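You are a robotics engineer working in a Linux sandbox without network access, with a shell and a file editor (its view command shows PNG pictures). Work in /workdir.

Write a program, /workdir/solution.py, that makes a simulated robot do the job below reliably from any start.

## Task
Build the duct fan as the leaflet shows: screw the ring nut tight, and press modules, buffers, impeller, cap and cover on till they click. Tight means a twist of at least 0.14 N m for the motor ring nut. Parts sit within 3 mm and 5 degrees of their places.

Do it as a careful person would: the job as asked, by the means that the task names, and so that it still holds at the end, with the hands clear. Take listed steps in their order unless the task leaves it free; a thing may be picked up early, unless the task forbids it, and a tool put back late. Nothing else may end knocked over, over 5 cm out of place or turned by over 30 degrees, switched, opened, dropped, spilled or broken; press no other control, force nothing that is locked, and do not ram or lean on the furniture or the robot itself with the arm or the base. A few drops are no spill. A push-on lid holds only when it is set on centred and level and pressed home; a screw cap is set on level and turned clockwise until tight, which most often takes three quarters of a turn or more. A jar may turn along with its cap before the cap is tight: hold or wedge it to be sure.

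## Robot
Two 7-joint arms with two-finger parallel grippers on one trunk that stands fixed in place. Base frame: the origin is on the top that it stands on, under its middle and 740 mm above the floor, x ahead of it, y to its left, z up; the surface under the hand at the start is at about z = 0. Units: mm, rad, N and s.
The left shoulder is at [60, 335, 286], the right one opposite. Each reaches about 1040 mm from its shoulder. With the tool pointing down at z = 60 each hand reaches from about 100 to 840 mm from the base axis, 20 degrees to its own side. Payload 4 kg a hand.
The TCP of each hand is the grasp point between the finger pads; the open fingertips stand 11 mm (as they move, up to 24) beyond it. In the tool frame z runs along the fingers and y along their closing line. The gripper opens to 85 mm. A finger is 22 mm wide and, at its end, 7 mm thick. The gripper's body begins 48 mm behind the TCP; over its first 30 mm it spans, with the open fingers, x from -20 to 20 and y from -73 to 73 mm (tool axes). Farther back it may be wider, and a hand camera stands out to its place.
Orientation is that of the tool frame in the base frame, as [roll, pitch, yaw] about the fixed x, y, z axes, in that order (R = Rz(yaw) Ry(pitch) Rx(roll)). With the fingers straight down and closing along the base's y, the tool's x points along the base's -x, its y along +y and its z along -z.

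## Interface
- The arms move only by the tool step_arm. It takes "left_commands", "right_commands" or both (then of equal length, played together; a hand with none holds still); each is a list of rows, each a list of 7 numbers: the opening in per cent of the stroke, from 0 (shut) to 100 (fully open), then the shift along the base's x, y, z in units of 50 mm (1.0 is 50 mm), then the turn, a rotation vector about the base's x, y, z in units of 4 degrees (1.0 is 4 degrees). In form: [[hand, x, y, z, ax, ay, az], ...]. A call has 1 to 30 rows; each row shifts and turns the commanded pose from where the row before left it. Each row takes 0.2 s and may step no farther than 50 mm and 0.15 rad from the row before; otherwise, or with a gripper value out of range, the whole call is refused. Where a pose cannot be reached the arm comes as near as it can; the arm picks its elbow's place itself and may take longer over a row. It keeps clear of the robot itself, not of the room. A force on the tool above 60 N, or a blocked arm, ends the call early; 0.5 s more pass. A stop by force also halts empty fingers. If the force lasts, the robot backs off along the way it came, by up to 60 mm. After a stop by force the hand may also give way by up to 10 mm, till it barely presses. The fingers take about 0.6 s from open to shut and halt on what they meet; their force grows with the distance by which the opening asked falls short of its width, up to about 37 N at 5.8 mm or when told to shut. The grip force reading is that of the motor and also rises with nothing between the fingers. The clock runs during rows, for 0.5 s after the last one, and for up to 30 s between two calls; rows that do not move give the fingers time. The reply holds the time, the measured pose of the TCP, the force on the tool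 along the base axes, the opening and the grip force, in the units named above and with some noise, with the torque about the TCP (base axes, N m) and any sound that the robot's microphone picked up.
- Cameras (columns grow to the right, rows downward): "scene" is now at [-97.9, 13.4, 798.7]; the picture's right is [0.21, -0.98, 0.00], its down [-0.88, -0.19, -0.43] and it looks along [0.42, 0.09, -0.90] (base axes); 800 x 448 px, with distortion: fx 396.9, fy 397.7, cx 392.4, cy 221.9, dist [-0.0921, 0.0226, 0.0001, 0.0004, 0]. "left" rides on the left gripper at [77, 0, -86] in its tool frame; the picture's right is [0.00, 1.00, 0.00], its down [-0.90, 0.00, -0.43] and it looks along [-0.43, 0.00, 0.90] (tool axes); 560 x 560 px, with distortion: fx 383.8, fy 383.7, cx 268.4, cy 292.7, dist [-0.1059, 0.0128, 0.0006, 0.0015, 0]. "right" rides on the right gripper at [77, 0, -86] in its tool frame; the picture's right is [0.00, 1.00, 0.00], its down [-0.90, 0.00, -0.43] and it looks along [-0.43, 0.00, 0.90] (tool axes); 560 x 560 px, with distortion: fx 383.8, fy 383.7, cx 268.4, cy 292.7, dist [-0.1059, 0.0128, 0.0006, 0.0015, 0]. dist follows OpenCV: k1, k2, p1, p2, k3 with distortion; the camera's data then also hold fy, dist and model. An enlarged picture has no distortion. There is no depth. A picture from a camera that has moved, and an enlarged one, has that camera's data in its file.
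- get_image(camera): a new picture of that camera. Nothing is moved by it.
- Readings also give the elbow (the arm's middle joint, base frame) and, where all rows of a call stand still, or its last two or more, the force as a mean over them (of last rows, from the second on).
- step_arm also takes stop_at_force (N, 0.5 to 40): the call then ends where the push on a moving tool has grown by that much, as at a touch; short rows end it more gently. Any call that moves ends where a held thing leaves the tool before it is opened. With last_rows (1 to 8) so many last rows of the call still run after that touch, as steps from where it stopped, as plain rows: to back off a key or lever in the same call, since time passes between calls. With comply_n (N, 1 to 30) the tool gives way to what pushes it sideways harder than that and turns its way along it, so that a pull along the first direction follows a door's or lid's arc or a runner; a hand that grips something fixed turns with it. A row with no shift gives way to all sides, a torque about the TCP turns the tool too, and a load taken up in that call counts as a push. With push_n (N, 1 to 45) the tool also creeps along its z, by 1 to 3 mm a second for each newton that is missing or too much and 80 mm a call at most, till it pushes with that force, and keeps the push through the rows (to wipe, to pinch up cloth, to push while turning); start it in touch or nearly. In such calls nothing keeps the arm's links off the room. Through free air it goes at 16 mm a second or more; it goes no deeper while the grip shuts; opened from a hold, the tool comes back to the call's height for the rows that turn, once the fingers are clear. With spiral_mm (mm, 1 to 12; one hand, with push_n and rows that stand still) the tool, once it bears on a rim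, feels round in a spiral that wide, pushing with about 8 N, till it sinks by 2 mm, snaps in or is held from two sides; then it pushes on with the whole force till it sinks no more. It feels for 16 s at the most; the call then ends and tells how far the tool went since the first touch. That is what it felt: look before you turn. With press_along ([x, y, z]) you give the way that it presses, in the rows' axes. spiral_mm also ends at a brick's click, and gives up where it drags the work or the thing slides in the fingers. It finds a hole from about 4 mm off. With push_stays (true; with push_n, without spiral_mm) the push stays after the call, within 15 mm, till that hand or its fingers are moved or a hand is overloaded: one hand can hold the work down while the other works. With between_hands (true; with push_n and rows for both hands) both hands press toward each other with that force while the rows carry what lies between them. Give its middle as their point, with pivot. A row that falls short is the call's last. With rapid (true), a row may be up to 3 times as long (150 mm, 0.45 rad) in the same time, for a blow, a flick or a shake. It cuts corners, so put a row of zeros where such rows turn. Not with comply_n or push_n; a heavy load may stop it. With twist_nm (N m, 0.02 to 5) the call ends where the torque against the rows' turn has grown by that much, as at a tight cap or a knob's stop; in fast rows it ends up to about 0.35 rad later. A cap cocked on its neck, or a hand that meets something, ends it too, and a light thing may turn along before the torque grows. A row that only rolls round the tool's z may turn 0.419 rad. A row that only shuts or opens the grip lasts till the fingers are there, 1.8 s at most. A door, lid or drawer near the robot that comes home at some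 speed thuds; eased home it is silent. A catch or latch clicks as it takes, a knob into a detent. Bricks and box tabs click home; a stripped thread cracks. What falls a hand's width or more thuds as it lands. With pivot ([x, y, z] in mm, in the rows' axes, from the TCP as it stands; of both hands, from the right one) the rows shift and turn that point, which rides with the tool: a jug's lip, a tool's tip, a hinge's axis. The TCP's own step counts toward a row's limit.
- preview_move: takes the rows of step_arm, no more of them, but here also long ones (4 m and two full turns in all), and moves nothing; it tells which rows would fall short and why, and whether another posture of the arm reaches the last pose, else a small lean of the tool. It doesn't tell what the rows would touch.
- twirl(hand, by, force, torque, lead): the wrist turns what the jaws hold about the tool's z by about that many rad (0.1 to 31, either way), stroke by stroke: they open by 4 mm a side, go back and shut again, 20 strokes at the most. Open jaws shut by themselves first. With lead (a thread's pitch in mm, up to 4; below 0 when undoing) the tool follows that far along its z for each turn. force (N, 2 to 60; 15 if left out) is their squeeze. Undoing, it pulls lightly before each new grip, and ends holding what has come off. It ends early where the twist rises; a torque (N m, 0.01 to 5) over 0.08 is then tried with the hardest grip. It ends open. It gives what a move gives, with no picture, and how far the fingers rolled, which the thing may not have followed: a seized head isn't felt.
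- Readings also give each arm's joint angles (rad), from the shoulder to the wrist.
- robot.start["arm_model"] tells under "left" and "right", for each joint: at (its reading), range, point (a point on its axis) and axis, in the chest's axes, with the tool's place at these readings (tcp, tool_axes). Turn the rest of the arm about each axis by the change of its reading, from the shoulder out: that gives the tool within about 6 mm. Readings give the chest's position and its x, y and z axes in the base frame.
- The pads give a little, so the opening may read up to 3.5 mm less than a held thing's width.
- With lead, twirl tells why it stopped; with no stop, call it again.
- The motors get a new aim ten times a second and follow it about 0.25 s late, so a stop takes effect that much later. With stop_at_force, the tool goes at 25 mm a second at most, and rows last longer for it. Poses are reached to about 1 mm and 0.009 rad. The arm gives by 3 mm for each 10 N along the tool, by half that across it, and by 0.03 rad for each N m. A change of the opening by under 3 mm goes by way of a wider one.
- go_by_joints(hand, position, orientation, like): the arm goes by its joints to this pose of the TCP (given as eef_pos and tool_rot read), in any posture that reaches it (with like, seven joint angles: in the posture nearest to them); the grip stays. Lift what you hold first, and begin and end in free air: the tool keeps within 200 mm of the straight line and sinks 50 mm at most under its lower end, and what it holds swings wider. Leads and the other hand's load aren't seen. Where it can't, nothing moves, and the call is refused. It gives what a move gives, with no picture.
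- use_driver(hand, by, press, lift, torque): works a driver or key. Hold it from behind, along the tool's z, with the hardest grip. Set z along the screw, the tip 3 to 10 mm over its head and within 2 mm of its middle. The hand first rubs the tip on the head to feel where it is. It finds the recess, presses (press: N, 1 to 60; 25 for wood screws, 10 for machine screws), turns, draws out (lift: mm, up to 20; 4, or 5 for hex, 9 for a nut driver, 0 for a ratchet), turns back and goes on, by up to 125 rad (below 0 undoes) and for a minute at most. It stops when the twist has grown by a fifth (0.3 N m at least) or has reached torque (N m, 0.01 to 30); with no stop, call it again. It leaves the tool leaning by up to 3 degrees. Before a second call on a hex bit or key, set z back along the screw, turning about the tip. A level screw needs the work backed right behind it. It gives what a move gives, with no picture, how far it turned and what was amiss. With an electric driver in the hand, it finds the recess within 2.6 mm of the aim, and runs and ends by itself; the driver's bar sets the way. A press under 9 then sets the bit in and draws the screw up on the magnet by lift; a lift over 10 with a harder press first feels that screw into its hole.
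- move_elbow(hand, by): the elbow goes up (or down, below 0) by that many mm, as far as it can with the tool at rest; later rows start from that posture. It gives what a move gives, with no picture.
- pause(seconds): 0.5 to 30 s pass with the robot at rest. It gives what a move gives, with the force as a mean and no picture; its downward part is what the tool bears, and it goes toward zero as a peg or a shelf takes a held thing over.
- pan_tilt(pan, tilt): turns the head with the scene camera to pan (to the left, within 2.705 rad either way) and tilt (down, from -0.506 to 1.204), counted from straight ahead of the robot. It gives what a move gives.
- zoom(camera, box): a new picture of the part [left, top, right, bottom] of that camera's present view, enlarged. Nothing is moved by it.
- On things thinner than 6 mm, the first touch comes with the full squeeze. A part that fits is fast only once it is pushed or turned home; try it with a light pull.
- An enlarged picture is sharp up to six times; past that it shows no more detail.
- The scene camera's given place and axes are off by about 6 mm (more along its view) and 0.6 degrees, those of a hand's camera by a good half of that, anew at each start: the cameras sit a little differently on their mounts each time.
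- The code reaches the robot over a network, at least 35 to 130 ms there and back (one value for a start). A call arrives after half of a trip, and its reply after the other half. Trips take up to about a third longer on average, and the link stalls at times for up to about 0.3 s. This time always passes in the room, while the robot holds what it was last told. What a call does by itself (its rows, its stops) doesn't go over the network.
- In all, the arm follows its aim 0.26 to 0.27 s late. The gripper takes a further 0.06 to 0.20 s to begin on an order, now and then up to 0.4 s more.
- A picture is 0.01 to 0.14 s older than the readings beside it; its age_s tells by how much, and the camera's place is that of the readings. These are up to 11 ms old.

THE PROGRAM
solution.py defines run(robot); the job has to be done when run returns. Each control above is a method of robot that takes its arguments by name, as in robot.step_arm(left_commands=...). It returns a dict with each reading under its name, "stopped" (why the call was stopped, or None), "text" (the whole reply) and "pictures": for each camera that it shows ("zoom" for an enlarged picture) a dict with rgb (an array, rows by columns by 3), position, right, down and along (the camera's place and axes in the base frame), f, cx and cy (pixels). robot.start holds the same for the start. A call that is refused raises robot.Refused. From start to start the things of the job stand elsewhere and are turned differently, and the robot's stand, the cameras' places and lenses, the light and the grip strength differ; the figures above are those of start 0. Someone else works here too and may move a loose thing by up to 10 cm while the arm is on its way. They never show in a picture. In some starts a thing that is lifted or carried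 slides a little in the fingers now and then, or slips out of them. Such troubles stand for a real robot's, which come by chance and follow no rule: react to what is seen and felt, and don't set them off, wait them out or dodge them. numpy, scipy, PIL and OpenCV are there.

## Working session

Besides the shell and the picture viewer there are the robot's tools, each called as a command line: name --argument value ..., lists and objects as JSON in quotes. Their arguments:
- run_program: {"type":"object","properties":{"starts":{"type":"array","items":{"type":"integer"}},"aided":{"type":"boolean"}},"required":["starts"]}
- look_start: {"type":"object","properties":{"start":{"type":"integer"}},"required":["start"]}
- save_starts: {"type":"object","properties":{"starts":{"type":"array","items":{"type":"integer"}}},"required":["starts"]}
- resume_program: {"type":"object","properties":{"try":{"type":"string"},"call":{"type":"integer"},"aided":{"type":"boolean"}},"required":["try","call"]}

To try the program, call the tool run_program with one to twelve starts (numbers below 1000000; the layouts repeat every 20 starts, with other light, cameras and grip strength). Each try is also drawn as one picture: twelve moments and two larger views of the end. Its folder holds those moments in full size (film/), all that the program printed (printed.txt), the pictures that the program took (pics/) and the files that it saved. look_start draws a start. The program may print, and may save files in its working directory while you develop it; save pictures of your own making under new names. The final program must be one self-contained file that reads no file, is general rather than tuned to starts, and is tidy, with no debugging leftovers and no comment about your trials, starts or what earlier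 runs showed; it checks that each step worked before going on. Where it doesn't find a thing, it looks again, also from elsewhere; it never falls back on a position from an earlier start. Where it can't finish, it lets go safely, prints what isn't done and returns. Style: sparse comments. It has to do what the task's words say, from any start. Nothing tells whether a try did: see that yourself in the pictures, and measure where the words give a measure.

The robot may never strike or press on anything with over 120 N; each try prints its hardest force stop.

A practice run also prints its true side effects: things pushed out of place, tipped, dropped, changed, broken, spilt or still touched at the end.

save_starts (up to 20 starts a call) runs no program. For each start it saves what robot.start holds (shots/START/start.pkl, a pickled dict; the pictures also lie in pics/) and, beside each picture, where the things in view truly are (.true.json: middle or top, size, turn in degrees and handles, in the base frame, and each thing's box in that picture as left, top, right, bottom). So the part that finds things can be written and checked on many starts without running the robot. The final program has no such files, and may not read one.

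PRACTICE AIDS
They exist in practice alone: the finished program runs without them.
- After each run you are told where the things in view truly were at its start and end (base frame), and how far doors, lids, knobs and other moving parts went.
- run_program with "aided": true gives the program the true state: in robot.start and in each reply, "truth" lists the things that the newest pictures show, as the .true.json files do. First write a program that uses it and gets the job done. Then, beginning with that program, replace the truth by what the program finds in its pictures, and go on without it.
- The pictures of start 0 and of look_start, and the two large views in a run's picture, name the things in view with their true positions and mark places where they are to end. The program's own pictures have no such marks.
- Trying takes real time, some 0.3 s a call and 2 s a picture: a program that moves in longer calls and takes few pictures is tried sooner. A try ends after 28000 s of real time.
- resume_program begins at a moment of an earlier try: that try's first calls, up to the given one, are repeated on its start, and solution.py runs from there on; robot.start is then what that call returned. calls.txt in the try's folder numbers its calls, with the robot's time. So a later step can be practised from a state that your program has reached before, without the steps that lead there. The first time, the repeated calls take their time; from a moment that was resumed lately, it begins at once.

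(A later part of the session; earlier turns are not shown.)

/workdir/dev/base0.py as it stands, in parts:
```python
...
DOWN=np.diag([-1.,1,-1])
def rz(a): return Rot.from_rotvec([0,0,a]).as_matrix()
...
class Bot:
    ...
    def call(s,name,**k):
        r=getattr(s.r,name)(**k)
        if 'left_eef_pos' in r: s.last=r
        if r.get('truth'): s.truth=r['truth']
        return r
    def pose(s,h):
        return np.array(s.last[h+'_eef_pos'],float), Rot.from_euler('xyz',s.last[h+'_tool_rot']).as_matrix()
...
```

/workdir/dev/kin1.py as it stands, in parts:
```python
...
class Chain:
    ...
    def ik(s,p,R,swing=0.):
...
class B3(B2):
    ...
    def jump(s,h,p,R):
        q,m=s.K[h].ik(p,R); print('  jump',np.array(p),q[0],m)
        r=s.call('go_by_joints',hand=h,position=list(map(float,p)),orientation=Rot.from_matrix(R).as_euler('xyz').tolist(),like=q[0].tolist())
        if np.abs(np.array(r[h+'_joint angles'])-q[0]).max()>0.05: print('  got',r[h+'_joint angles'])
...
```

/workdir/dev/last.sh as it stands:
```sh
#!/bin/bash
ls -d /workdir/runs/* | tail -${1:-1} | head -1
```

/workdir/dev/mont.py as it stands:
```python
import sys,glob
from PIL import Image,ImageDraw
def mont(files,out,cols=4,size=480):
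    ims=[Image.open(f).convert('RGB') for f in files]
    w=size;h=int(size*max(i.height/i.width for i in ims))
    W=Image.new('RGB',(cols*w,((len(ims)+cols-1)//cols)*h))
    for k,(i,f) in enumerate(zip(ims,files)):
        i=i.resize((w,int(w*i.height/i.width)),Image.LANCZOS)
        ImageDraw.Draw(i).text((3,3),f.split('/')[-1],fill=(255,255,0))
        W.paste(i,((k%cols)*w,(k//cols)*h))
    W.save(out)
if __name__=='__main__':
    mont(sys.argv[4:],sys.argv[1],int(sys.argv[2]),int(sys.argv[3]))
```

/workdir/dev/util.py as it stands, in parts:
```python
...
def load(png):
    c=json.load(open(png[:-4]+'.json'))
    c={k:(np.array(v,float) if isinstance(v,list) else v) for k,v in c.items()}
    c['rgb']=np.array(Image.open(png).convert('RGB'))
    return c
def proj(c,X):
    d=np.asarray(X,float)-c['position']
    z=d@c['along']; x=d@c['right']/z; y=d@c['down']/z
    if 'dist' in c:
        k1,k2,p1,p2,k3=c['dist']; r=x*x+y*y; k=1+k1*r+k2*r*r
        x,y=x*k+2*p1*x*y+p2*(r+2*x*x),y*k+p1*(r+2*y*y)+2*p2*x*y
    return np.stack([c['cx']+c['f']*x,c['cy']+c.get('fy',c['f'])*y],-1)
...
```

resume_program --try "012_start16" --call 247 --aided true

```text
start 16: the program ran to its end; ended at 575 s after 91 calls; force stops 0; side effects: none; picture: runs/013_start16/film.png
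truly, at the start (base frame, mm): fan motor middle [506.0, -47.0, 49.0], turned -134.0 degrees; air guide ring middle [505.0, 278.0, 28.0], turned -87.0 degrees; motor ring nut middle [490.0, -340.0, 16.0], turned 49.0 degrees; timer module middle [328.0, -169.0, 21.0], turned 125.0 degrees; humidity module middle [566.0, -360.0, 17.0], turned -124.0 degrees; terminal block middle [482.0, -421.0, 21.0], turned 84.0 degrees; rubber buffer middle [241.0, -249.0, 17.0], turned 136.0 degrees; rubber buffer middle [250.0, -411.0, 17.0], turned 17.0 degrees; rubber buffer middle [374.0, -365.0, 17.0], turned 6.0 degrees; rubber buffer middle [427.0, -405.0, 17.0], turned 35.0 degrees; fan impeller middle [465.0, -198.0, 21.0], turned -115.0 degrees; shaft cap middle [303.0, 186.0, 17.0], turned 19.0 degrees; fan grille cover middle [326.0, 434.0, 45.0], turned 165.0 degrees; fan housing middle [325.0, 25.0, 44.0], turned -90.0 degrees; duct fan work board middle [375.0, 25.0, 34.0], turned -90.0 degrees; duct fan leaflet middle [670.0, 25.0, 133.0], turned -90.0 degrees
truly, at the end (base frame, mm): air guide ring middle [324.0, 25.0, 87.0], turned -88.0 degrees; motor ring nut middle [325.0, 25.0, 72.0], turned -58.0 degrees; timer module middle [325.0, 92.0, 80.0], turned 90.0 degrees; humidity module middle [567.0, -360.0, 17.0], turned -125.0 degrees; terminal block middle [391.0, 25.0, 80.0], turned -90.0 degrees; rubber buffer middle [241.0, -249.0, 17.0], turned 136.0 degrees; rubber buffer middle [250.0, -411.0, 17.0], turned 17.0 degrees; rubber buffer middle [427.0, -405.0, 17.0], turned 35.0 degrees; fan impeller middle [324.0, 24.0, 92.0], turned -114.0 degrees; shaft cap middle [324.0, 24.0, 112.0], turned 19.0 degrees; fan grille cover middle [325.0, 25.0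, 104.0], turned 180.0 degrees; fan housing middle [325.0, 25.0, 44.0], turned -90.0 degrees; duct fan work board middle [375.0, 25.0, 34.0], turned -90.0 degrees; duct fan leaflet middle [670.0, 25.0, 133.0], turned -90.0 degrees
hand): the force on the tool changed by as much as was asked; the commanded pose now lies on the row's line, as far along as the tool got"]
   truth air guide ring [324.0, 26.0, 92.0] -88.0 0 [73.0, 111.0]
push 4 513.3 [324.6  73.4 120.3] [ 3.14 -0.01  3.14] F [0.39, -0.08, 2.37] T [0.01, 0.05, 0.03] open 5.0 17.4 []
   truth air guide ring [324.0, 25.0, 87.0] -88.0 0 [68.0, 106.0]
push 8 516.0 [324.6  73.4 120.3] [ 3.14 -0.01  3.14] F [-0.5, 1.03, 7.33] T [0.0, 0.09, 0.0] open 5.0 17.4 []
   truth air guide ring [324.0, 25.0, 87.0] -88.0 0 [68.0, 106.0]
open 517.6 [324.5  73.5 120.2] [ 3.14 -0.01  3.14] F [0.25, -0.18, 0.13] T [0.02, 0.01, -0.01] open 14.0 0.1 []
   truth air guide ring [324.0, 25.0, 87.0] -88.0 0 [68.0, 106.0]
  jump [326.4 433.7 220. ] [-0.37  0.06  0.    2.11  0.    0.98 -2.51] [0.43]
  got [-0.302, 0.056, 0.08, 2.112, -0.007, 0.972, -2.489]
  jump [326.4 433.7 180. ] [-0.37  0.13  0.    2.19  0.01  0.82 -2.51] [0.34]
  got [-0.302, 0.129, 0.084, 2.19, -0.017, 0.822, -2.48]
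at 543.3 [327.1 432.6  90.7] [3.14 0.   2.88] F [0.9, -0.1, 0.8] T [-0.01, 0.0, -0.01] open 59.0 0.1 []
gripped 545.0 [327.  432.8  90.9] [3.14 0.   2.88] F [-0.08, 0.06, 0.46] T [0.02, -0.02, 0.01] open 42.5 20.6 []
   truth fan grille cover [326.0, 435.0, 134.0] 165.0 0 [98.0, 171.0]
  jump [324.63  24.8  220.  ] [ 0.85  0.32  0.    1.77 -0.    1.05  2.29] [0.76]
  got [0.803, 0.319, -0.066, 1.772, 0.021, 1.052, 2.267]
hover 565.6 [324.8  24.7 165. ] [ 3.14  0.   -3.14] F [-0.1, -0.1, -1.3] T [-0.01, -0.01, 0.02] open 42.5 19.9 []
   truth fan grille cover [324.0, 25.0, 119.0] 180.0 0 [83.0, 155.0]
STOP stopped in row 13 (left hand): the force on the tool changed by as much as was asked; the commanded pose now lies on the row's line, as far along as the tool got
down 568.9 [324.9  24.6 151.7] [ 3.14  0.   -3.14] F [1.7, 0.6, -0.1] T [0.02, 0.0, 0.07] open 42.5 19.8 ["stopped in row 13 (left hand): the force on the tool changed by as much as was asked; the commanded pose now lies on the row's line, as far along as the tool got"]
   truth fan grille cover [324.0, 25.0, 106.0] 180.0 1 [69.0, 143.0]
push 8 571.5 [325.7  24.5 150.1] [ 3.14  0.01 -3.14] F [1.87, 2.99, 5.49] T [0.03, -0.05, 0.07] open 42.5 19.7 ['heard: snap']
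   truth fan grille cover [325.0, 25.0, 104.0] 180.0 0 [68.0, 140.0]
open 573.5 [325.7  24.5 150.1] [ 3.14  0.01 -3.14] F [0.2, -0.2, 0.36] T [-0.02, 0.05, 0.03] open 53.6 0.1 []
   truth fan grille cover [325.0, 25.0, 104.0] 180.0 0 [68.0, 140.0]
```

```bash
cd /workdir; d=runs/013_start16; head -24 $d/printed.txt | cut -c1-200; ls $d/pics | grep zoom.png | tr '\n' ' '; python3 dev/mont.py pics/m1.png 4 440 $(ls $d/pics/*zoom.png | tail -12)
```

```text
  jump [ 400 -300  300] [ 0.08  0.1   0.    1.78 -0.01  1.26  3.06] [-0.01]
   truth fan housing [325.0, 25.0, 44.0] -90.0 0 [9.0, 79.0]
  jump [303.06 186.06 180.  ] [0.53 0.12 0.   2.19 0.01 0.82 2.61] [0.34]
  got [0.433, 0.126, -0.103, 2.196, 0.016, 0.817, 2.595]
at 465.0 [302.8 186.8  37.2] [-3.14 -0.   -3.14] F [0.2, 0.2, -0.5] T [0.0, 0.0, -0.02] open 37.6 0.0 []
gripped 466.0 [302.3 186.7  37.4] [-3.14 -0.    3.14] F [0.17, 0.11, 0.06] T [-0.01, -0.03, 0.03] open 23.5 19.6 []
   truth shaft cap [304.0, 186.0, 159.0] 19.0 0 [151.0, 167.0]
  jump [324.63  24.8  220.  ] [ 0.85  0.32  0.    1.77 -0.    1.05  2.29] [0.76]
hover 476.3 [325.   24.6 143.4] [ 3.14  0.   -3.14] F [-0.1, -1.2, -1.1] T [0.05, 0.03, 0.02] open 23.5 19.8 []
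   truth shaft cap [326.0, 25.0, 123.0] 19.0 0 [115.0, 131.0]
STOP stopped in row 9 (left hand): the force on the tool changed by as much as was asked; the commanded pose now lies on the row's line, as far along as the tool got
down 478.9 [324.7  24.  133.2] [ 3.14  0.   -3.14] F [-0.4, 0.0, 0.7] T [0.0, 0.0, 0.0] open 23.5 19.6 ["stopped in row 9 (left hand): the force on the tool changed by as much as was asked; the comman
   truth shaft cap [325.0, 24.0, 113.0] 19.0 0 [105.0, 121.0]
push 8 481.6 [324.9  24.  132.9] [ 3.14  0.   -3.14] F [-1.27, 1.89, 7.74] T [0.0, 0.04, -0.03] open 23.5 20.2 []
   truth shaft cap [326.0, 24.0, 113.0] 19.0 0 [105.0, 121.0]
push 15 484.2 [324.8  24.1 131.9] [ 3.14  0.   -3.14] F [-2.68, 3.3, 14.03] T [0.09, 0.04, 0.02] open 23.4 19.7 ['heard: snap']
   truth shaft cap [326.0, 24.0, 112.0] 19.0 0 [104.0, 120.0]
open 485.8 [324.7  24.1 131.8] [ 3.14  0.   -3.14] F [-0.16, -0.09, 0.03] T [0.01, 0.0, 0.01] open 34.4 0.0 []
   truth shaft cap [325.0, 24.0, 112.0] 19.0 0 [104.0, 120.0]
  jump [504.85 326.92 180.  ] [0.   0.45 0.   1.71 0.   0.98 3.14] [-0.08]
  got [-0.101, 0.461, -0.15, 1.703, 0.079, 0.984, 3.063]
at 497.1 [504.8 327.1  60.8] [-3.14 -0.01  3.14] F [-0.1, -0.3, 0.7] T [-0.01, 0.01, -0.02] open 19.2 0.1 []
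gripped 498.1 [504.8 327.1  61. ] [-3.14 -0.01  3.14] F [0.17, -0.24, 0.24] T [0.01, -0.03, -0.02] open 5.0 17.0 []
   truth air guide ring [504.0, 280.0, 147.0] -87.0 1 [127.0, 166.0]
297_zoom.png 307_zoom.png 314_zoom.png 327_zoom.png 329_zoom.png 337_zoom.png 344_zoom.png 350_zoom.png 362_zoom.png 370_zoom.png 375_zoom.png 
```

View /workdir/pics/m1.png

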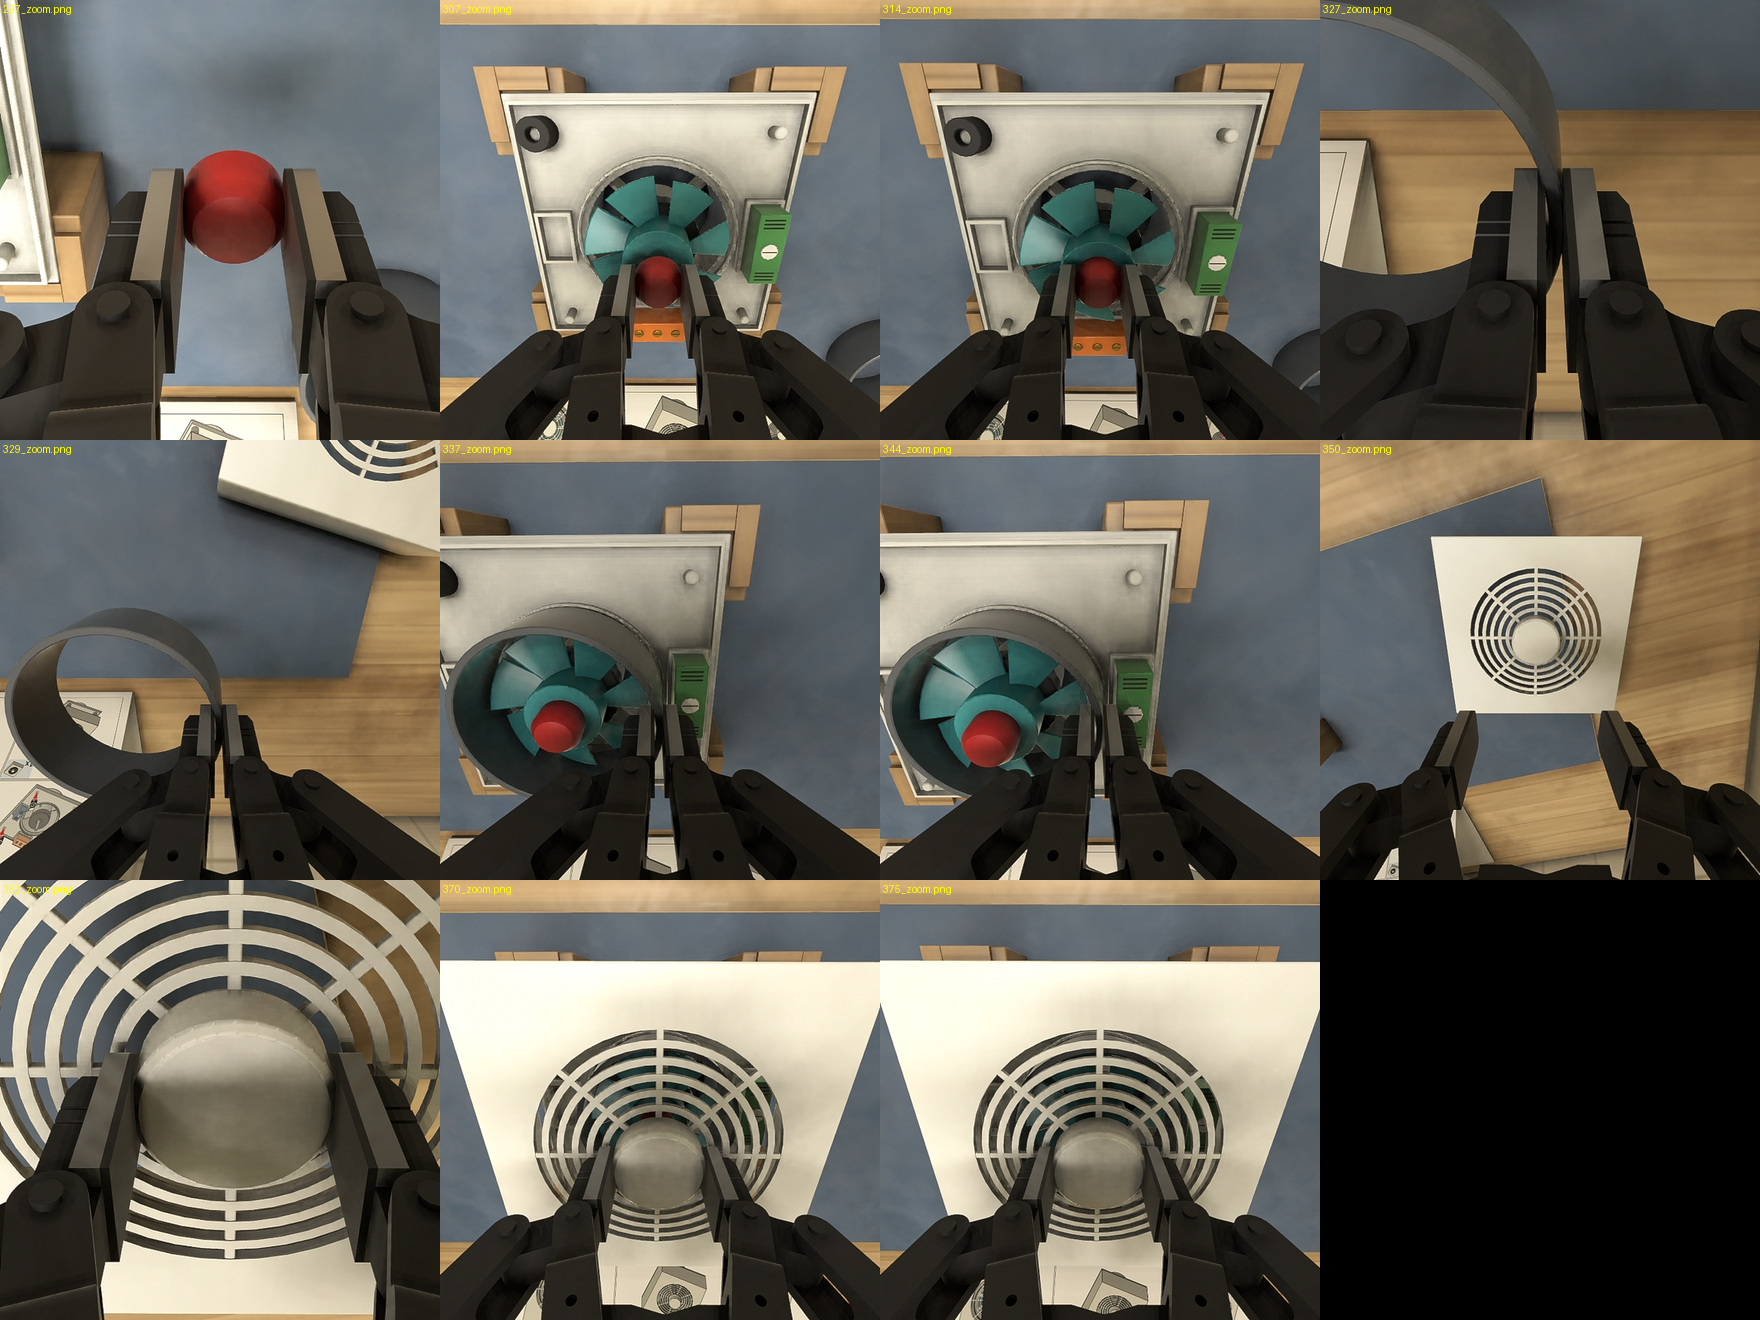

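```bash
cd /workdir; cat > dev/e9.py <<'E'
def look(b,h,eye,X,roll=0):
    a=np.array(X,float)-eye; a/=np.linalg.norm(a)
    r=np.cross(a,[0,0,1.]); r/=np.linalg.norm(r); d=np.cross(a,r)
    C=np.array([r,d,a]).T@rz(roll)
    M=np.array([[0,1,0],[-0.9019,0,-0.432],[-0.432,0,0.9019]]).T
    R=Rot.from_matrix(C@M.T).as_matrix()
    b.jump(h,np.array(eye)-R@[77,0,-86],R); b.call('get_image',camera=h)
def run(robot):
    b=B3(robot)
    print([ (K.upper,K.fore,K.hand,K.rng.tolist()) for K in b.K.values()])
    b.jump('right',[450,-335,330],rz(-np.pi/2)@DOWN)
    look(b,'left',np.array([200,330,300.]),[0,0,120])
    look(b,'left',np.array([330,130,330.]),[0,0,120])
    look(b,'left',np.array([120,100,430.]),[0,-30,100])
    look(b,'left',np.array([450,30,480.]),[450,-335,420])
    b.call('go_by_joints',hand='right',position=[450,-335,330],orientation=Rot.from_matrix(rz(-np.pi*0.95)@DOWN).as_euler('xyz').tolist()); b.call('get_image',camera='left')
    print(b.pose('right'))
    b.call('pan_tilt',pan=0,tilt=1.204); b.call('get_image',camera='scene')
E
cat dev/base0.py dev/base1.py dev/kin1.py dev/e9.py > solution.py
```

```text
(no output)
```

run_program --starts '[16]' --aided true

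```text
start 16: the program crashed; ended at 4 s after 2 calls; force stops 0; side effects: none; picture: runs/014_start16/film.png
truly, at the start (base frame, mm): fan motor middle [506.0, -47.0, 49.0], turned -134.0 degrees; air guide ring middle [505.0, 278.0, 28.0], turned -87.0 degrees; motor ring nut middle [490.0, -340.0, 16.0], turned 49.0 degrees; timer module middle [328.0, -169.0, 21.0], turned 125.0 degrees; humidity module middle [566.0, -360.0, 17.0], turned -124.0 degrees; terminal block middle [482.0, -421.0, 21.0], turned 84.0 degrees; rubber buffer middle [241.0, -249.0, 17.0], turned 136.0 degrees; rubber buffer middle [250.0, -411.0, 17.0], turned 17.0 degrees; rubber buffer middle [374.0, -365.0, 17.0], turned 6.0 degrees; rubber buffer middle [427.0, -405.0, 17.0], turned 35.0 degrees; fan impeller middle [465.0, -198.0, 21.0], turned -115.0 degrees; shaft cap middle [303.0, 186.0, 17.0], turned 19.0 degrees; fan grille cover middle [326.0, 434.0, 45.0], turned 165.0 degrees; fan housing middle [325.0, 25.0, 44.0], turned -90.0 degrees; duct fan work board middle [375.0, 25.0, 34.0], turned -90.0 degrees; duct fan leaflet middle [670.0, 25.0, 133.0], turned -90.0 degrees
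truly, at the end (base frame, mm): fan motor middle [506.0, -47.0, 49.0], turned -134.0 degrees; air guide ring middle [505.0, 278.0, 28.0], turned -87.0 degrees; motor ring nut middle [490.0, -340.0, 16.0], turned 49.0 degrees; timer module middle [328.0, -169.0, 21.0], turned 125.0 degrees; humidity module middle [566.0, -360.0, 17.0], turned -124.0 degrees; terminal block middle [482.0, -421.0, 21.0], turned 84.0 degrees; rubber buffer middle [241.0, -249.0, 17.0], turned 136.0 degrees; rubber buffer middle [250.0, -411.0, 17.0], turned 17.0 degrees; rubber buffer middle [374.0, -365.0, 17.0], turned 6.0 degrees; rubber buffer middle [427.0, -405.0, 17.0], turned 35.0 degrees; fan impeller middle [465.0, -198.0, 21.0], turned -115.0 degrees; shaft cap middle [303.0, 186.0, 17.0], turned 19.0 degrees; fan grille cover middle [326.0, 434.0, 45.0], turned 165.0 degrees; fan housing middle [325.0, 25.0, 44.0], turned -90.0 degrees; duct fan work board middle [375.0, 25.0, 34.0], turned -90.0 degrees; duct fan leaflet middle [670.0, 25.0, 133.0], turned -90.0 degrees
[(np.float64(420.810658134986), np.float64(314.4409324499595), np.float64(309.50008077543373), [[-3.05433, 3.05433], [-2.19911, 2.19911], [-3.05433, 3.05433], [0.03491, 2.53073], [-3.05433, 3.05433], [-2.04204, 2.04204], [-3.05433, 3.05433]]), (np.float64(420.82407250536426), np.float64(314.4459412999316), np.float64(309.50064620287947), [[-3.05433, 3.05433], [-2.19911, 2.19911], [-3.05433, 3.05433], [0.03491, 2.53073], [-3.05433, 3.05433], [-2.04204, 2.04204], [-3.05433, 3.05433]])]
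  jump [ 450 -335  330] [-0.02  0.19  0.    1.57 -0.01  1.38  1.59] [0.66]
  jump [155.02 255.78 223.88] [-0.64  0.94  0.    2.27 -0.4   1.52 -3.12] [-0.06]
Traceback (most recent call last):
  File "solution.py", line 148, in run
    look(b,'left',np.array([200,330,300.]),[0,0,120])
    ~~~~^^^^^^^^^^^^^^^^^^^^^^^^^^^^^^^^^^^^^^^^^^^^^
  File "solution.py", line 143, in look
    b.jump(h,np.array(eye)-R@[77,0,-86],R); b.call('get_image',camera=h)
    ~~~~~~^^^^^^^^^^^^^^^^^^^^^^^^^^^^^^^^
  File "solution.py", line 128, in jump
    r=s.call('go_by_joints',hand=h,position=list(map(float,p)),orientation=Rot.from_matrix(R).as_euler('xyz').tolist(),like=q[0].tolist())
  File "solution.py", line 13, in call
    r=getattr(s.r,name)(**k)
Refused: it found no way there; nothing moved
```

```bash
cd /workdir; cat > dev/e9.py <<'E'
def look(b,h,eye,X):
    a=np.array(X,float)-eye; a/=np.linalg.norm(a)
    r=np.cross(a,[0,0,1.]); r/=np.linalg.norm(r); d=np.cross(a,r)
    M=np.array([[0,1,0],[-0.9019,0,-0.432],[-0.432,0,0.9019]]).T
    Rs=np.array([Rot.from_matrix(np.array([r,d,a]).T@rz(roll)@M.T).as_matrix() for roll in np.arange(8)*np.pi/4])
    ps=np.array(eye)-Rs@[77,0,-86]; q,m=b.K[h].ik(ps,Rs); i=m.argmax()
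    try: b.jump(h,ps[i],Rs[i]); b.call('get_image',camera=h)
    except b.r.Refused as e: print(e)
def run(robot):
    b=B3(robot)
    b.jump('right',[480,-335,330],rz(-np.pi/2)@DOWN)
    look(b,'left',np.array([330,200,330.]),[0,0,100])
    look(b,'left',np.array([330,0,330.]),[0,0,100])
    look(b,'left',np.array([150,60,380.]),[20,-30,50])
    look(b,'left',np.array([60,110,250.]),[20,-200,100])
    look(b,'left',np.array([470,-30,520.]),[480,-335,420])
    print(b.pose('right'))
    b.jump('right',[480,-335,330],rz(-np.pi*0.95)@DOWN); b.call('get_image',camera='left')
    print(b.pose('right'))
    b.call('pan_tilt',pan=0,tilt=1.204); b.call('get_image',camera='scene')
E
cat dev/base0.py dev/base1.py dev/kin1.py dev/e9.py > solution.py
```

```text
(no output)
```

run_program --starts '[16]' --aided true

```text
start 16: the program ran to its end; ended at 40 s after 15 calls; force stops 0; side effects: none; picture: runs/015_start16/film.png
truly, at the start (base frame, mm): fan motor middle [506.0, -47.0, 49.0], turned -134.0 degrees; air guide ring middle [505.0, 278.0, 28.0], turned -87.0 degrees; motor ring nut middle [490.0, -340.0, 16.0], turned 49.0 degrees; timer module middle [328.0, -169.0, 21.0], turned 125.0 degrees; humidity module middle [566.0, -360.0, 17.0], turned -124.0 degrees; terminal block middle [482.0, -421.0, 21.0], turned 84.0 degrees; rubber buffer middle [241.0, -249.0, 17.0], turned 136.0 degrees; rubber buffer middle [250.0, -411.0, 17.0], turned 17.0 degrees; rubber buffer middle [374.0, -365.0, 17.0], turned 6.0 degrees; rubber buffer middle [427.0, -405.0, 17.0], turned 35.0 degrees; fan impeller middle [465.0, -198.0, 21.0], turned -115.0 degrees; shaft cap middle [303.0, 186.0, 17.0], turned 19.0 degrees; fan grille cover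 middle [326.0, 434.0, 45.0], turned 165.0 degrees; fan housing middle [325.0, 25.0, 44.0], turned -90.0 degrees; duct fan work board middle [375.0, 25.0, 34.0], turned -90.0 degrees; duct fan leaflet middle [670.0, 25.0, 133.0], turned -90.0 degrees
truly, at the end (base frame, mm): fan motor middle [506.0, -47.0, 49.0], turned -134.0 degrees; air guide ring middle [505.0, 278.0, 28.0], turned -87.0 degrees; motor ring nut middle [490.0, -340.0, 16.0], turned 49.0 degrees; timer module middle [328.0, -169.0, 21.0], turned 125.0 degrees; humidity module middle [566.0, -360.0, 17.0], turned -124.0 degrees; terminal block middle [482.0, -421.0, 21.0], turned 84.0 degrees; rubber buffer middle [241.0, -249.0, 17.0], turned 136.0 degrees; rubber buffer middle [250.0, -411.0, 17.0], turned 17.0 degrees; rubber buffer middle [374.0, -365.0, 17.0], turned 6.0 degrees; rubber buffer middle [427.0, -405.0, 17.0], turned 35.0 degrees; fan impeller middle [465.0, -198.0, 21.0], turned -115.0 degrees; shaft cap middle [303.0, 186.0, 17.0], turned 19.0 degrees; fan grille cover middle [326.0, 434.0, 45.0], turned 165.0 degrees
  jump [ 480 -335  330] [-0.02  0.26  0.    1.47 -0.01  1.4   1.59] [0.64]
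  jump [234.45 142.09 301.  ] [ 0.3   0.13  0.    1.91 -0.44  1.52 -0.73] [0.52]
  jump [226.02  22.83 285.36] [ 0.56  0.32  0.    1.79 -0.61  1.45  0.28] [0.59]
  got [0.511, 0.323, -0.052, 1.794, -0.588, 1.438, 0.272]
  jump [ 86.68  16.17 294.01] [ 1.48  0.04  0.    1.86 -0.01  1.24 -2.09] [0.67]
  got [1.293, 0.049, -0.194, 1.855, 0.007, 1.239, -2.089]
  jump [ 68.6   -1.81 222.64] [ 0.8   0.09  0.    2.56 -1.37  0.83 -1.69] [-0.03]
  got [-0.267, 0.314, -1.267, 2.531, -1.276, 0.49, -1.829]
  jump [ 450.86 -143.11  507.19] [ 0.69  0.15  0.    1.48 -0.6   0.7  -1.42] [1.05]
(array([ 480. , -334.9,  329.7]), array([[-0.,  1., -0.],
       [ 1.,  0., -0.],
       [ 0., -0., -1.]]))
  jump [ 480 -335  330] [-0.02  0.26  0.    1.47 -0.01  1.4   0.17] [0.64]
(array([ 480.1, -335.2,  329.7]), array([[ 0.99,  0.15,  0.  ],
       [ 0.15, -0.99,  0.  ],
       [ 0.  , -0.  , -1.  ]]))
```

```bash
cd /workdir; d=$(dev/last.sh); ls $d/pics | grep png | tr '\n' ' '; python3 dev/mont.py pics/m1.png 3 560 $(ls $d/pics/*.png | tail -30 | grep -v 000_ | grep -E 'left|scene' | tail -9)
```

```text
000_left.png 000_right.png 000_scene.png 004_left.png 006_left.png 009_left.png 011_left.png 014_left.png 017_left.png 019_scene.png 
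```

View /workdir/pics/m1.png

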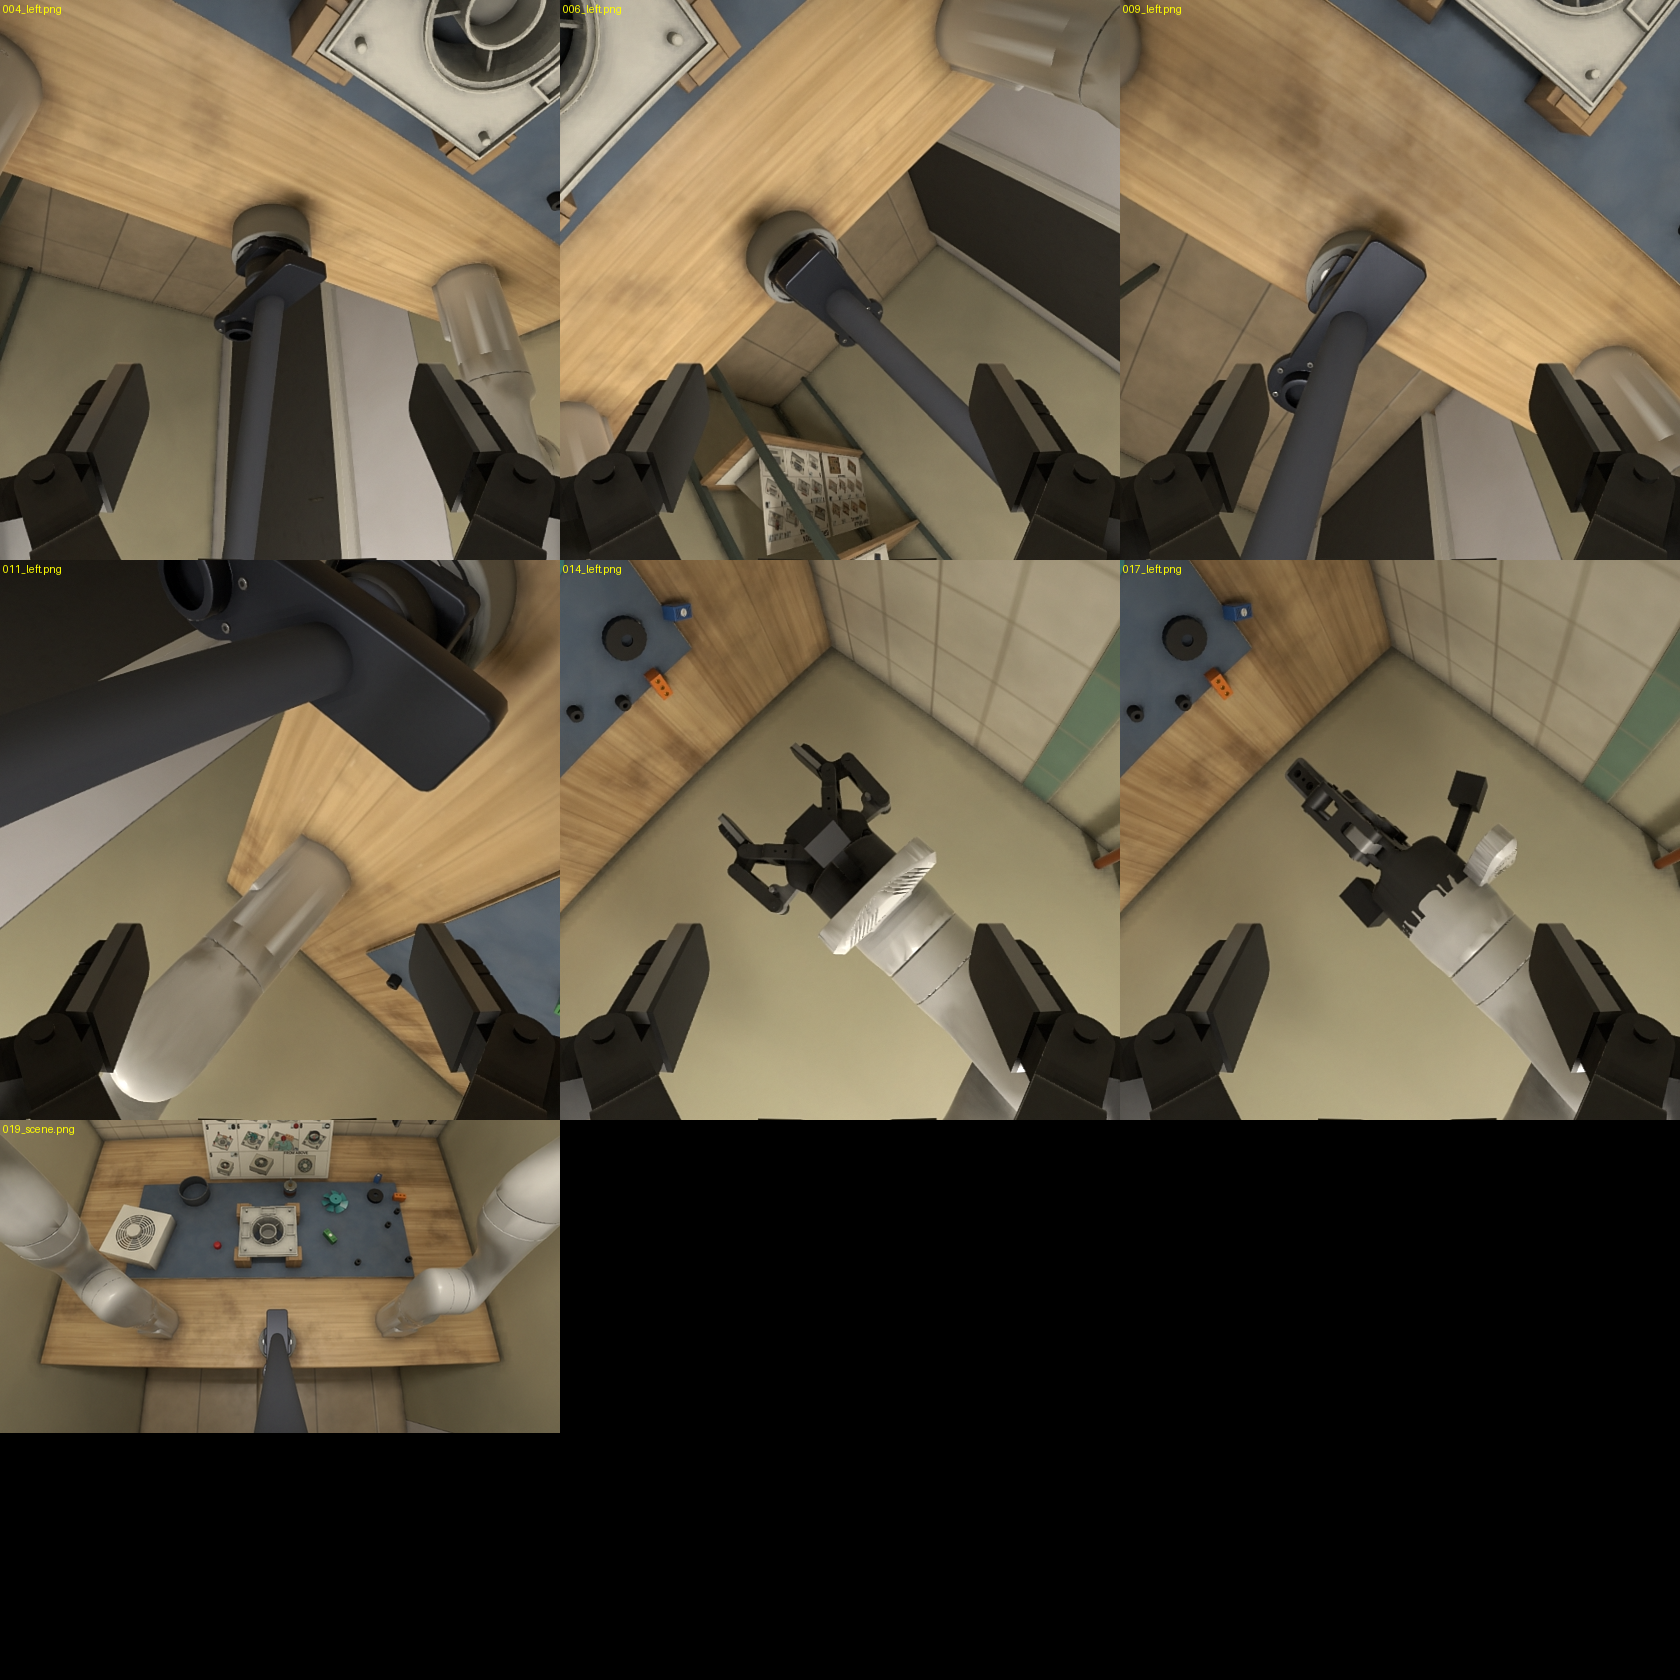

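```bash
cd /workdir; export OMP_NUM_THREADS=1; cat > dev/t1.py <<'E'
import sys; sys.path.insert(0,'dev')
from util import *
from scipy.spatial.transform import Rotation as Rot
np.set_printoptions(precision=0,suppress=True)
d='runs/015_start16/pics/'
def ray(c,uv):
    K=np.array([[c['f'],0,c['cx']],[0,c['fy'],c['cy']],[0,0,1.]]); x,y=cv2.undistortPoints(np.array([[uv]],float),K,c['dist'])[0,0]
    r=x*c['right']+y*c['down']+c['along']; return r/np.linalg.norm(r)
def tri(L):
    A=0;b=0
    for n,uv in L:
        c=load(d+n+'.png'); r=ray(c,uv); M=np.eye(3)-np.outer(r,r); A=A+M; b=b+M@c['position']
    return np.linalg.solve(A,b)
print(tri([('004_left',(295,253)),('006_left',(782-560,268)),('009_left',(1375-1120,241)),('011_left',(508,712-560))]))
print(tri([('004_left',(327,264)),('006_left',(813-560,238)),('009_left',(1429-1120,268)),('011_left',(425,796-560))]))
print(tri([('004_left',(268,312)),('006_left',(843-560,305)),('009_left',(1345-1120,335)),('011_left',(310,665-560))]))
def plane(c,o,a,b,ra,rb):
    G=o+np.arange(*ra,0.4)[None,:,None]*a+np.arange(*rb,0.4)[:,None,None]*b
    uv=proj(c,G).astype(np.float32); im=cv2.remap(c['rgb'],uv[...,0],uv[...,1],cv2.INTER_CUBIC)
    for t in range(-400,400,20):
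        x=int((t-ra[0])/0.4); y=int((t-rb[0])/0.4)
        cv2.line(im,(x,0),(x,2000),(255,255,0),1); cv2.line(im,(0,y),(2000,y),(255,255,0),1); cv2.putText(im,str(t),(x+1,10),0,0.35,(255,0,0)); cv2.putText(im,str(t),(0,y-1),0,0.35,(255,0,0))
    return im
o=np.array([480,-335,329.7]); R=np.array([[.99,.15,0],[.15,-.99,0],[0,0,-1]])
a=plane(load(d+'017_left.png'),o,R[:,0],R[:,2],(-80,120),(-220,30))
R=np.array([[0,1,0],[1,0,0],[0,0,-1.]])
b=plane(load(d+'014_left.png'),o,R[:,1],R[:,2],(-100,100),(-220,30))
c=plane(load(d+'014_left.png'),o+R[:,0]*60,R[:,1],R[:,2],(-100,100),(-220,30))
Image.fromarray(np.hstack([a,b,c])).save('pics/m1.png')
E
python3 dev/t1.py
```

```text
[73. 16. 93.]
[ 77. -28.  99.]
[ -1.  -2. 121.]
```

View /workdir/pics/m1.png

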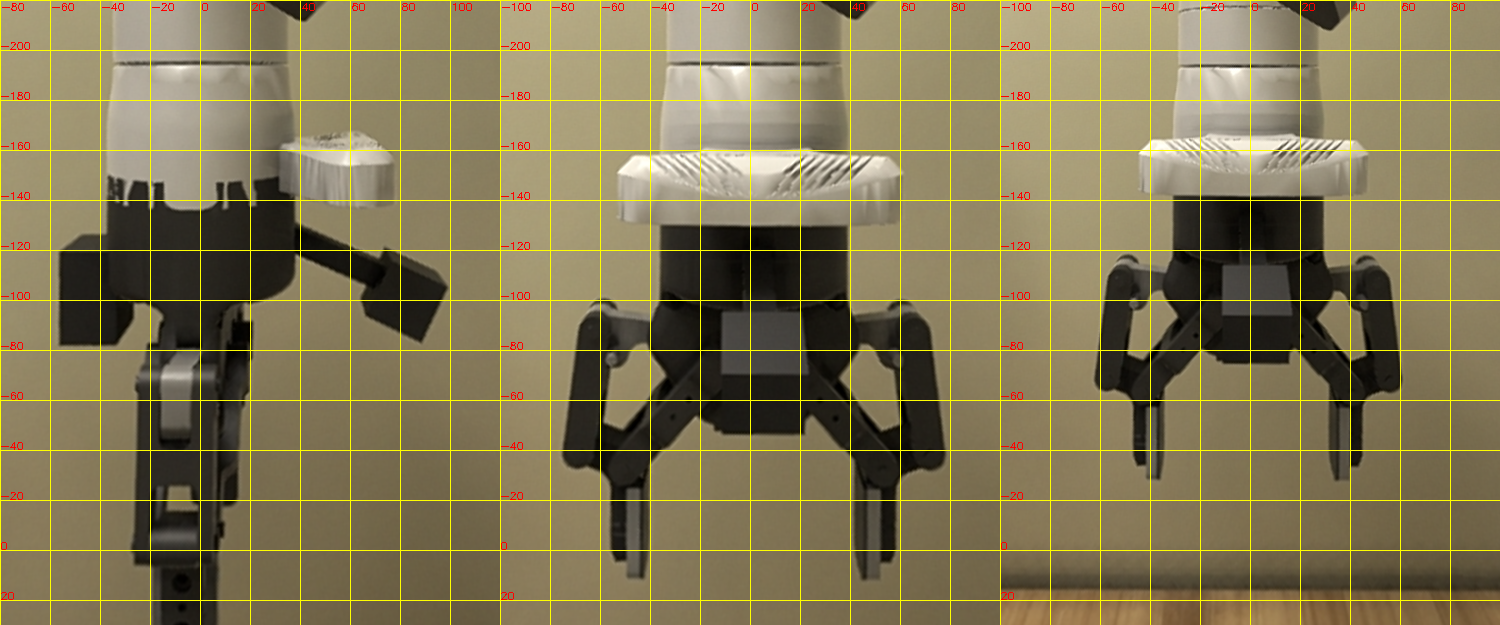

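```bash
cd /workdir; cat dev/e5.py dev/e6.py dev/e6b.py; cat runs/015_start16/calls.txt; python3 - <<'E'
import pickle
s=pickle.load(open('shots/3/start.pkl','rb'))
print([k for k in s]); print({k:(v if k!='rgb' else v.shape) for k,v in s['pictures']['scene'].items()})
E
cat runs/015_start16/pics/019_scene.json; echo; cat runs/013_start16/pics/297_zoom.json
```

```text
def run(robot):
    b=B2(robot); h='right'
    b.smooth('left',[400,330,330])
    H=np.array([324.83,25.56])
    b.pick(h,[505.96,-46.47],9+51,6,yaw=0.6)
    b.smooth(h,[*H,190]); b.fine(h,np.array([*H,64+75+3]),rz(0.6)@DOWN); b.show('hover',h)
    b.call('zoom',camera=h,box=[130,180,410,460])
    b.down(h,55,6,2); b.tell('motor')
    b.call('zoom',camera=h,box=[130,180,410,460])
    b.grip(h,25,1); b.show('open',h); b.smooth(h,[*H,190]); b.tell('motor')
    b.pick(h,[489.88,-339.37],9+4,55,yaw=0.6)
    b.smooth(h,[*H,190]); b.fine(h,np.array([*H,64+4+tip(55)+3]),rz(0.6)@DOWN); b.show('hover',h)
    b.call('zoom',camera=h,box=[80,160,460,540])
    b.down(h,15,5,1); b.tell('nut')
    b.call('zoom',camera=h,box=[80,160,460,540])
def run(robot):
    b=B2(robot); h='right'
    p=b.pose(h)[0]
    b.grip(h,78,1); b.smooth(h,p+[0,0,90])
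    R=rz(0.9)@DOWN
    r=b.call('go_by_joints',hand=h,position=[324.4,25.2,176],orientation=Rot.from_matrix(R).as_euler('xyz').tolist(),like=[0.93,0.45,0,1.7,0,0.95,3.0]); print(r['right_joint angles'])
    R=rz(0.3)@DOWN
    b.smooth(h,[324.4,25.2,176],R); b.fine(h,np.array([324.4,25.2,86.3]),R)
    b.grip(h,0,1); b.show('grip',h)
    for i in range(30):
        r=b.play(h,[[0,0,0,0,0,0,-np.degrees(0.05)/4]]*1+[[0]*7]*3); b.show('more',h)
        if i%5==4: b.tell('nut')
    print(r['text'])
def run(robot):
    b=B2(robot); h='right'
    b.show('start',h); print(b.last['right_joint angles'])
    for i in range(6):
        r=b.call('twirl',hand=h,by=3.0,force=20,torque=0.25,lead=3); b.show('twirl',h); print(r['right_joint angles']); b.tell('nut')
    b.call('zoom',camera=h,box=[80,160,460,540])
1 3.9 s go_by_joints
2 13.5 s go_by_joints
3 13.6 s get_image
4 17.2 s go_by_joints
5 17.3 s get_image
6 24.9 s go_by_joints
7 25.0 s get_image
8 29.9 s go_by_joints
9 30.0 s get_image
10 33.9 s go_by_joints
11 34.0 s get_image
12 38.9 s go_by_joints
13 38.9 s get_image
14 40.0 s pan_tilt
15 40.1 s get_image
['stopped', 'text', 'time_s', 'left_eef_pos', 'left_tool_rot', 'left_force', 'left_ft_torque', 'left_opening', 'left_grip_force', 'left_joint angles', 'left_elbow', 'right_eef_pos', 'right_tool_rot', 'right_force', 'right_ft_torque', 'right_opening', 'right_grip_force', 'right_joint angles', 'right_elbow', 'chest position', 'chest axes', 'head pan, tilt', 'pictures', 'arm_model']
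{'position': array([-95.6,  20.5, 802.4]), 'right': array([ 0.3022, -0.9532,  0.    ]), 'down': array([-0.8384, -0.2658, -0.4758]), 'along': array([ 0.4535,  0.1438, -0.8796]), 'f': 311.2, 'cx': 392.4, 'cy': 221.9, 'fy': 311.9, 'dist': array([-0.0921,  0.0226,  0.0001,  0.0004,  0.    ]), 'model': 'radial', 'age_s': 0.053, 'rgb': (448, 800, 3)}
{"position": [-101.9, -0.1, 794.6], "right": [-0.0012, -1.0, 0.0], "down": [-0.9317, 0.0011, -0.3633], "along": [0.3633, -0.0004, -0.9317], "f": 397.7, "cx": 392.4, "cy": 221.9, "fy": 398.5, "dist": [-0.0921, 0.0226, 0.0001, 0.0004, 0], "model": "radial", "age_s": 0.051}
{"position": [226.6, 185.7, 264.7], "right": [-0.0044, 1.0, 0.0014], "down": [0.9031, 0.0034, 0.4294], "along": [0.4294, 0.0032, -0.9031], "f": 729.9, "cx": 277.5, "cy": 123.1, "age_s": 0.046}
```

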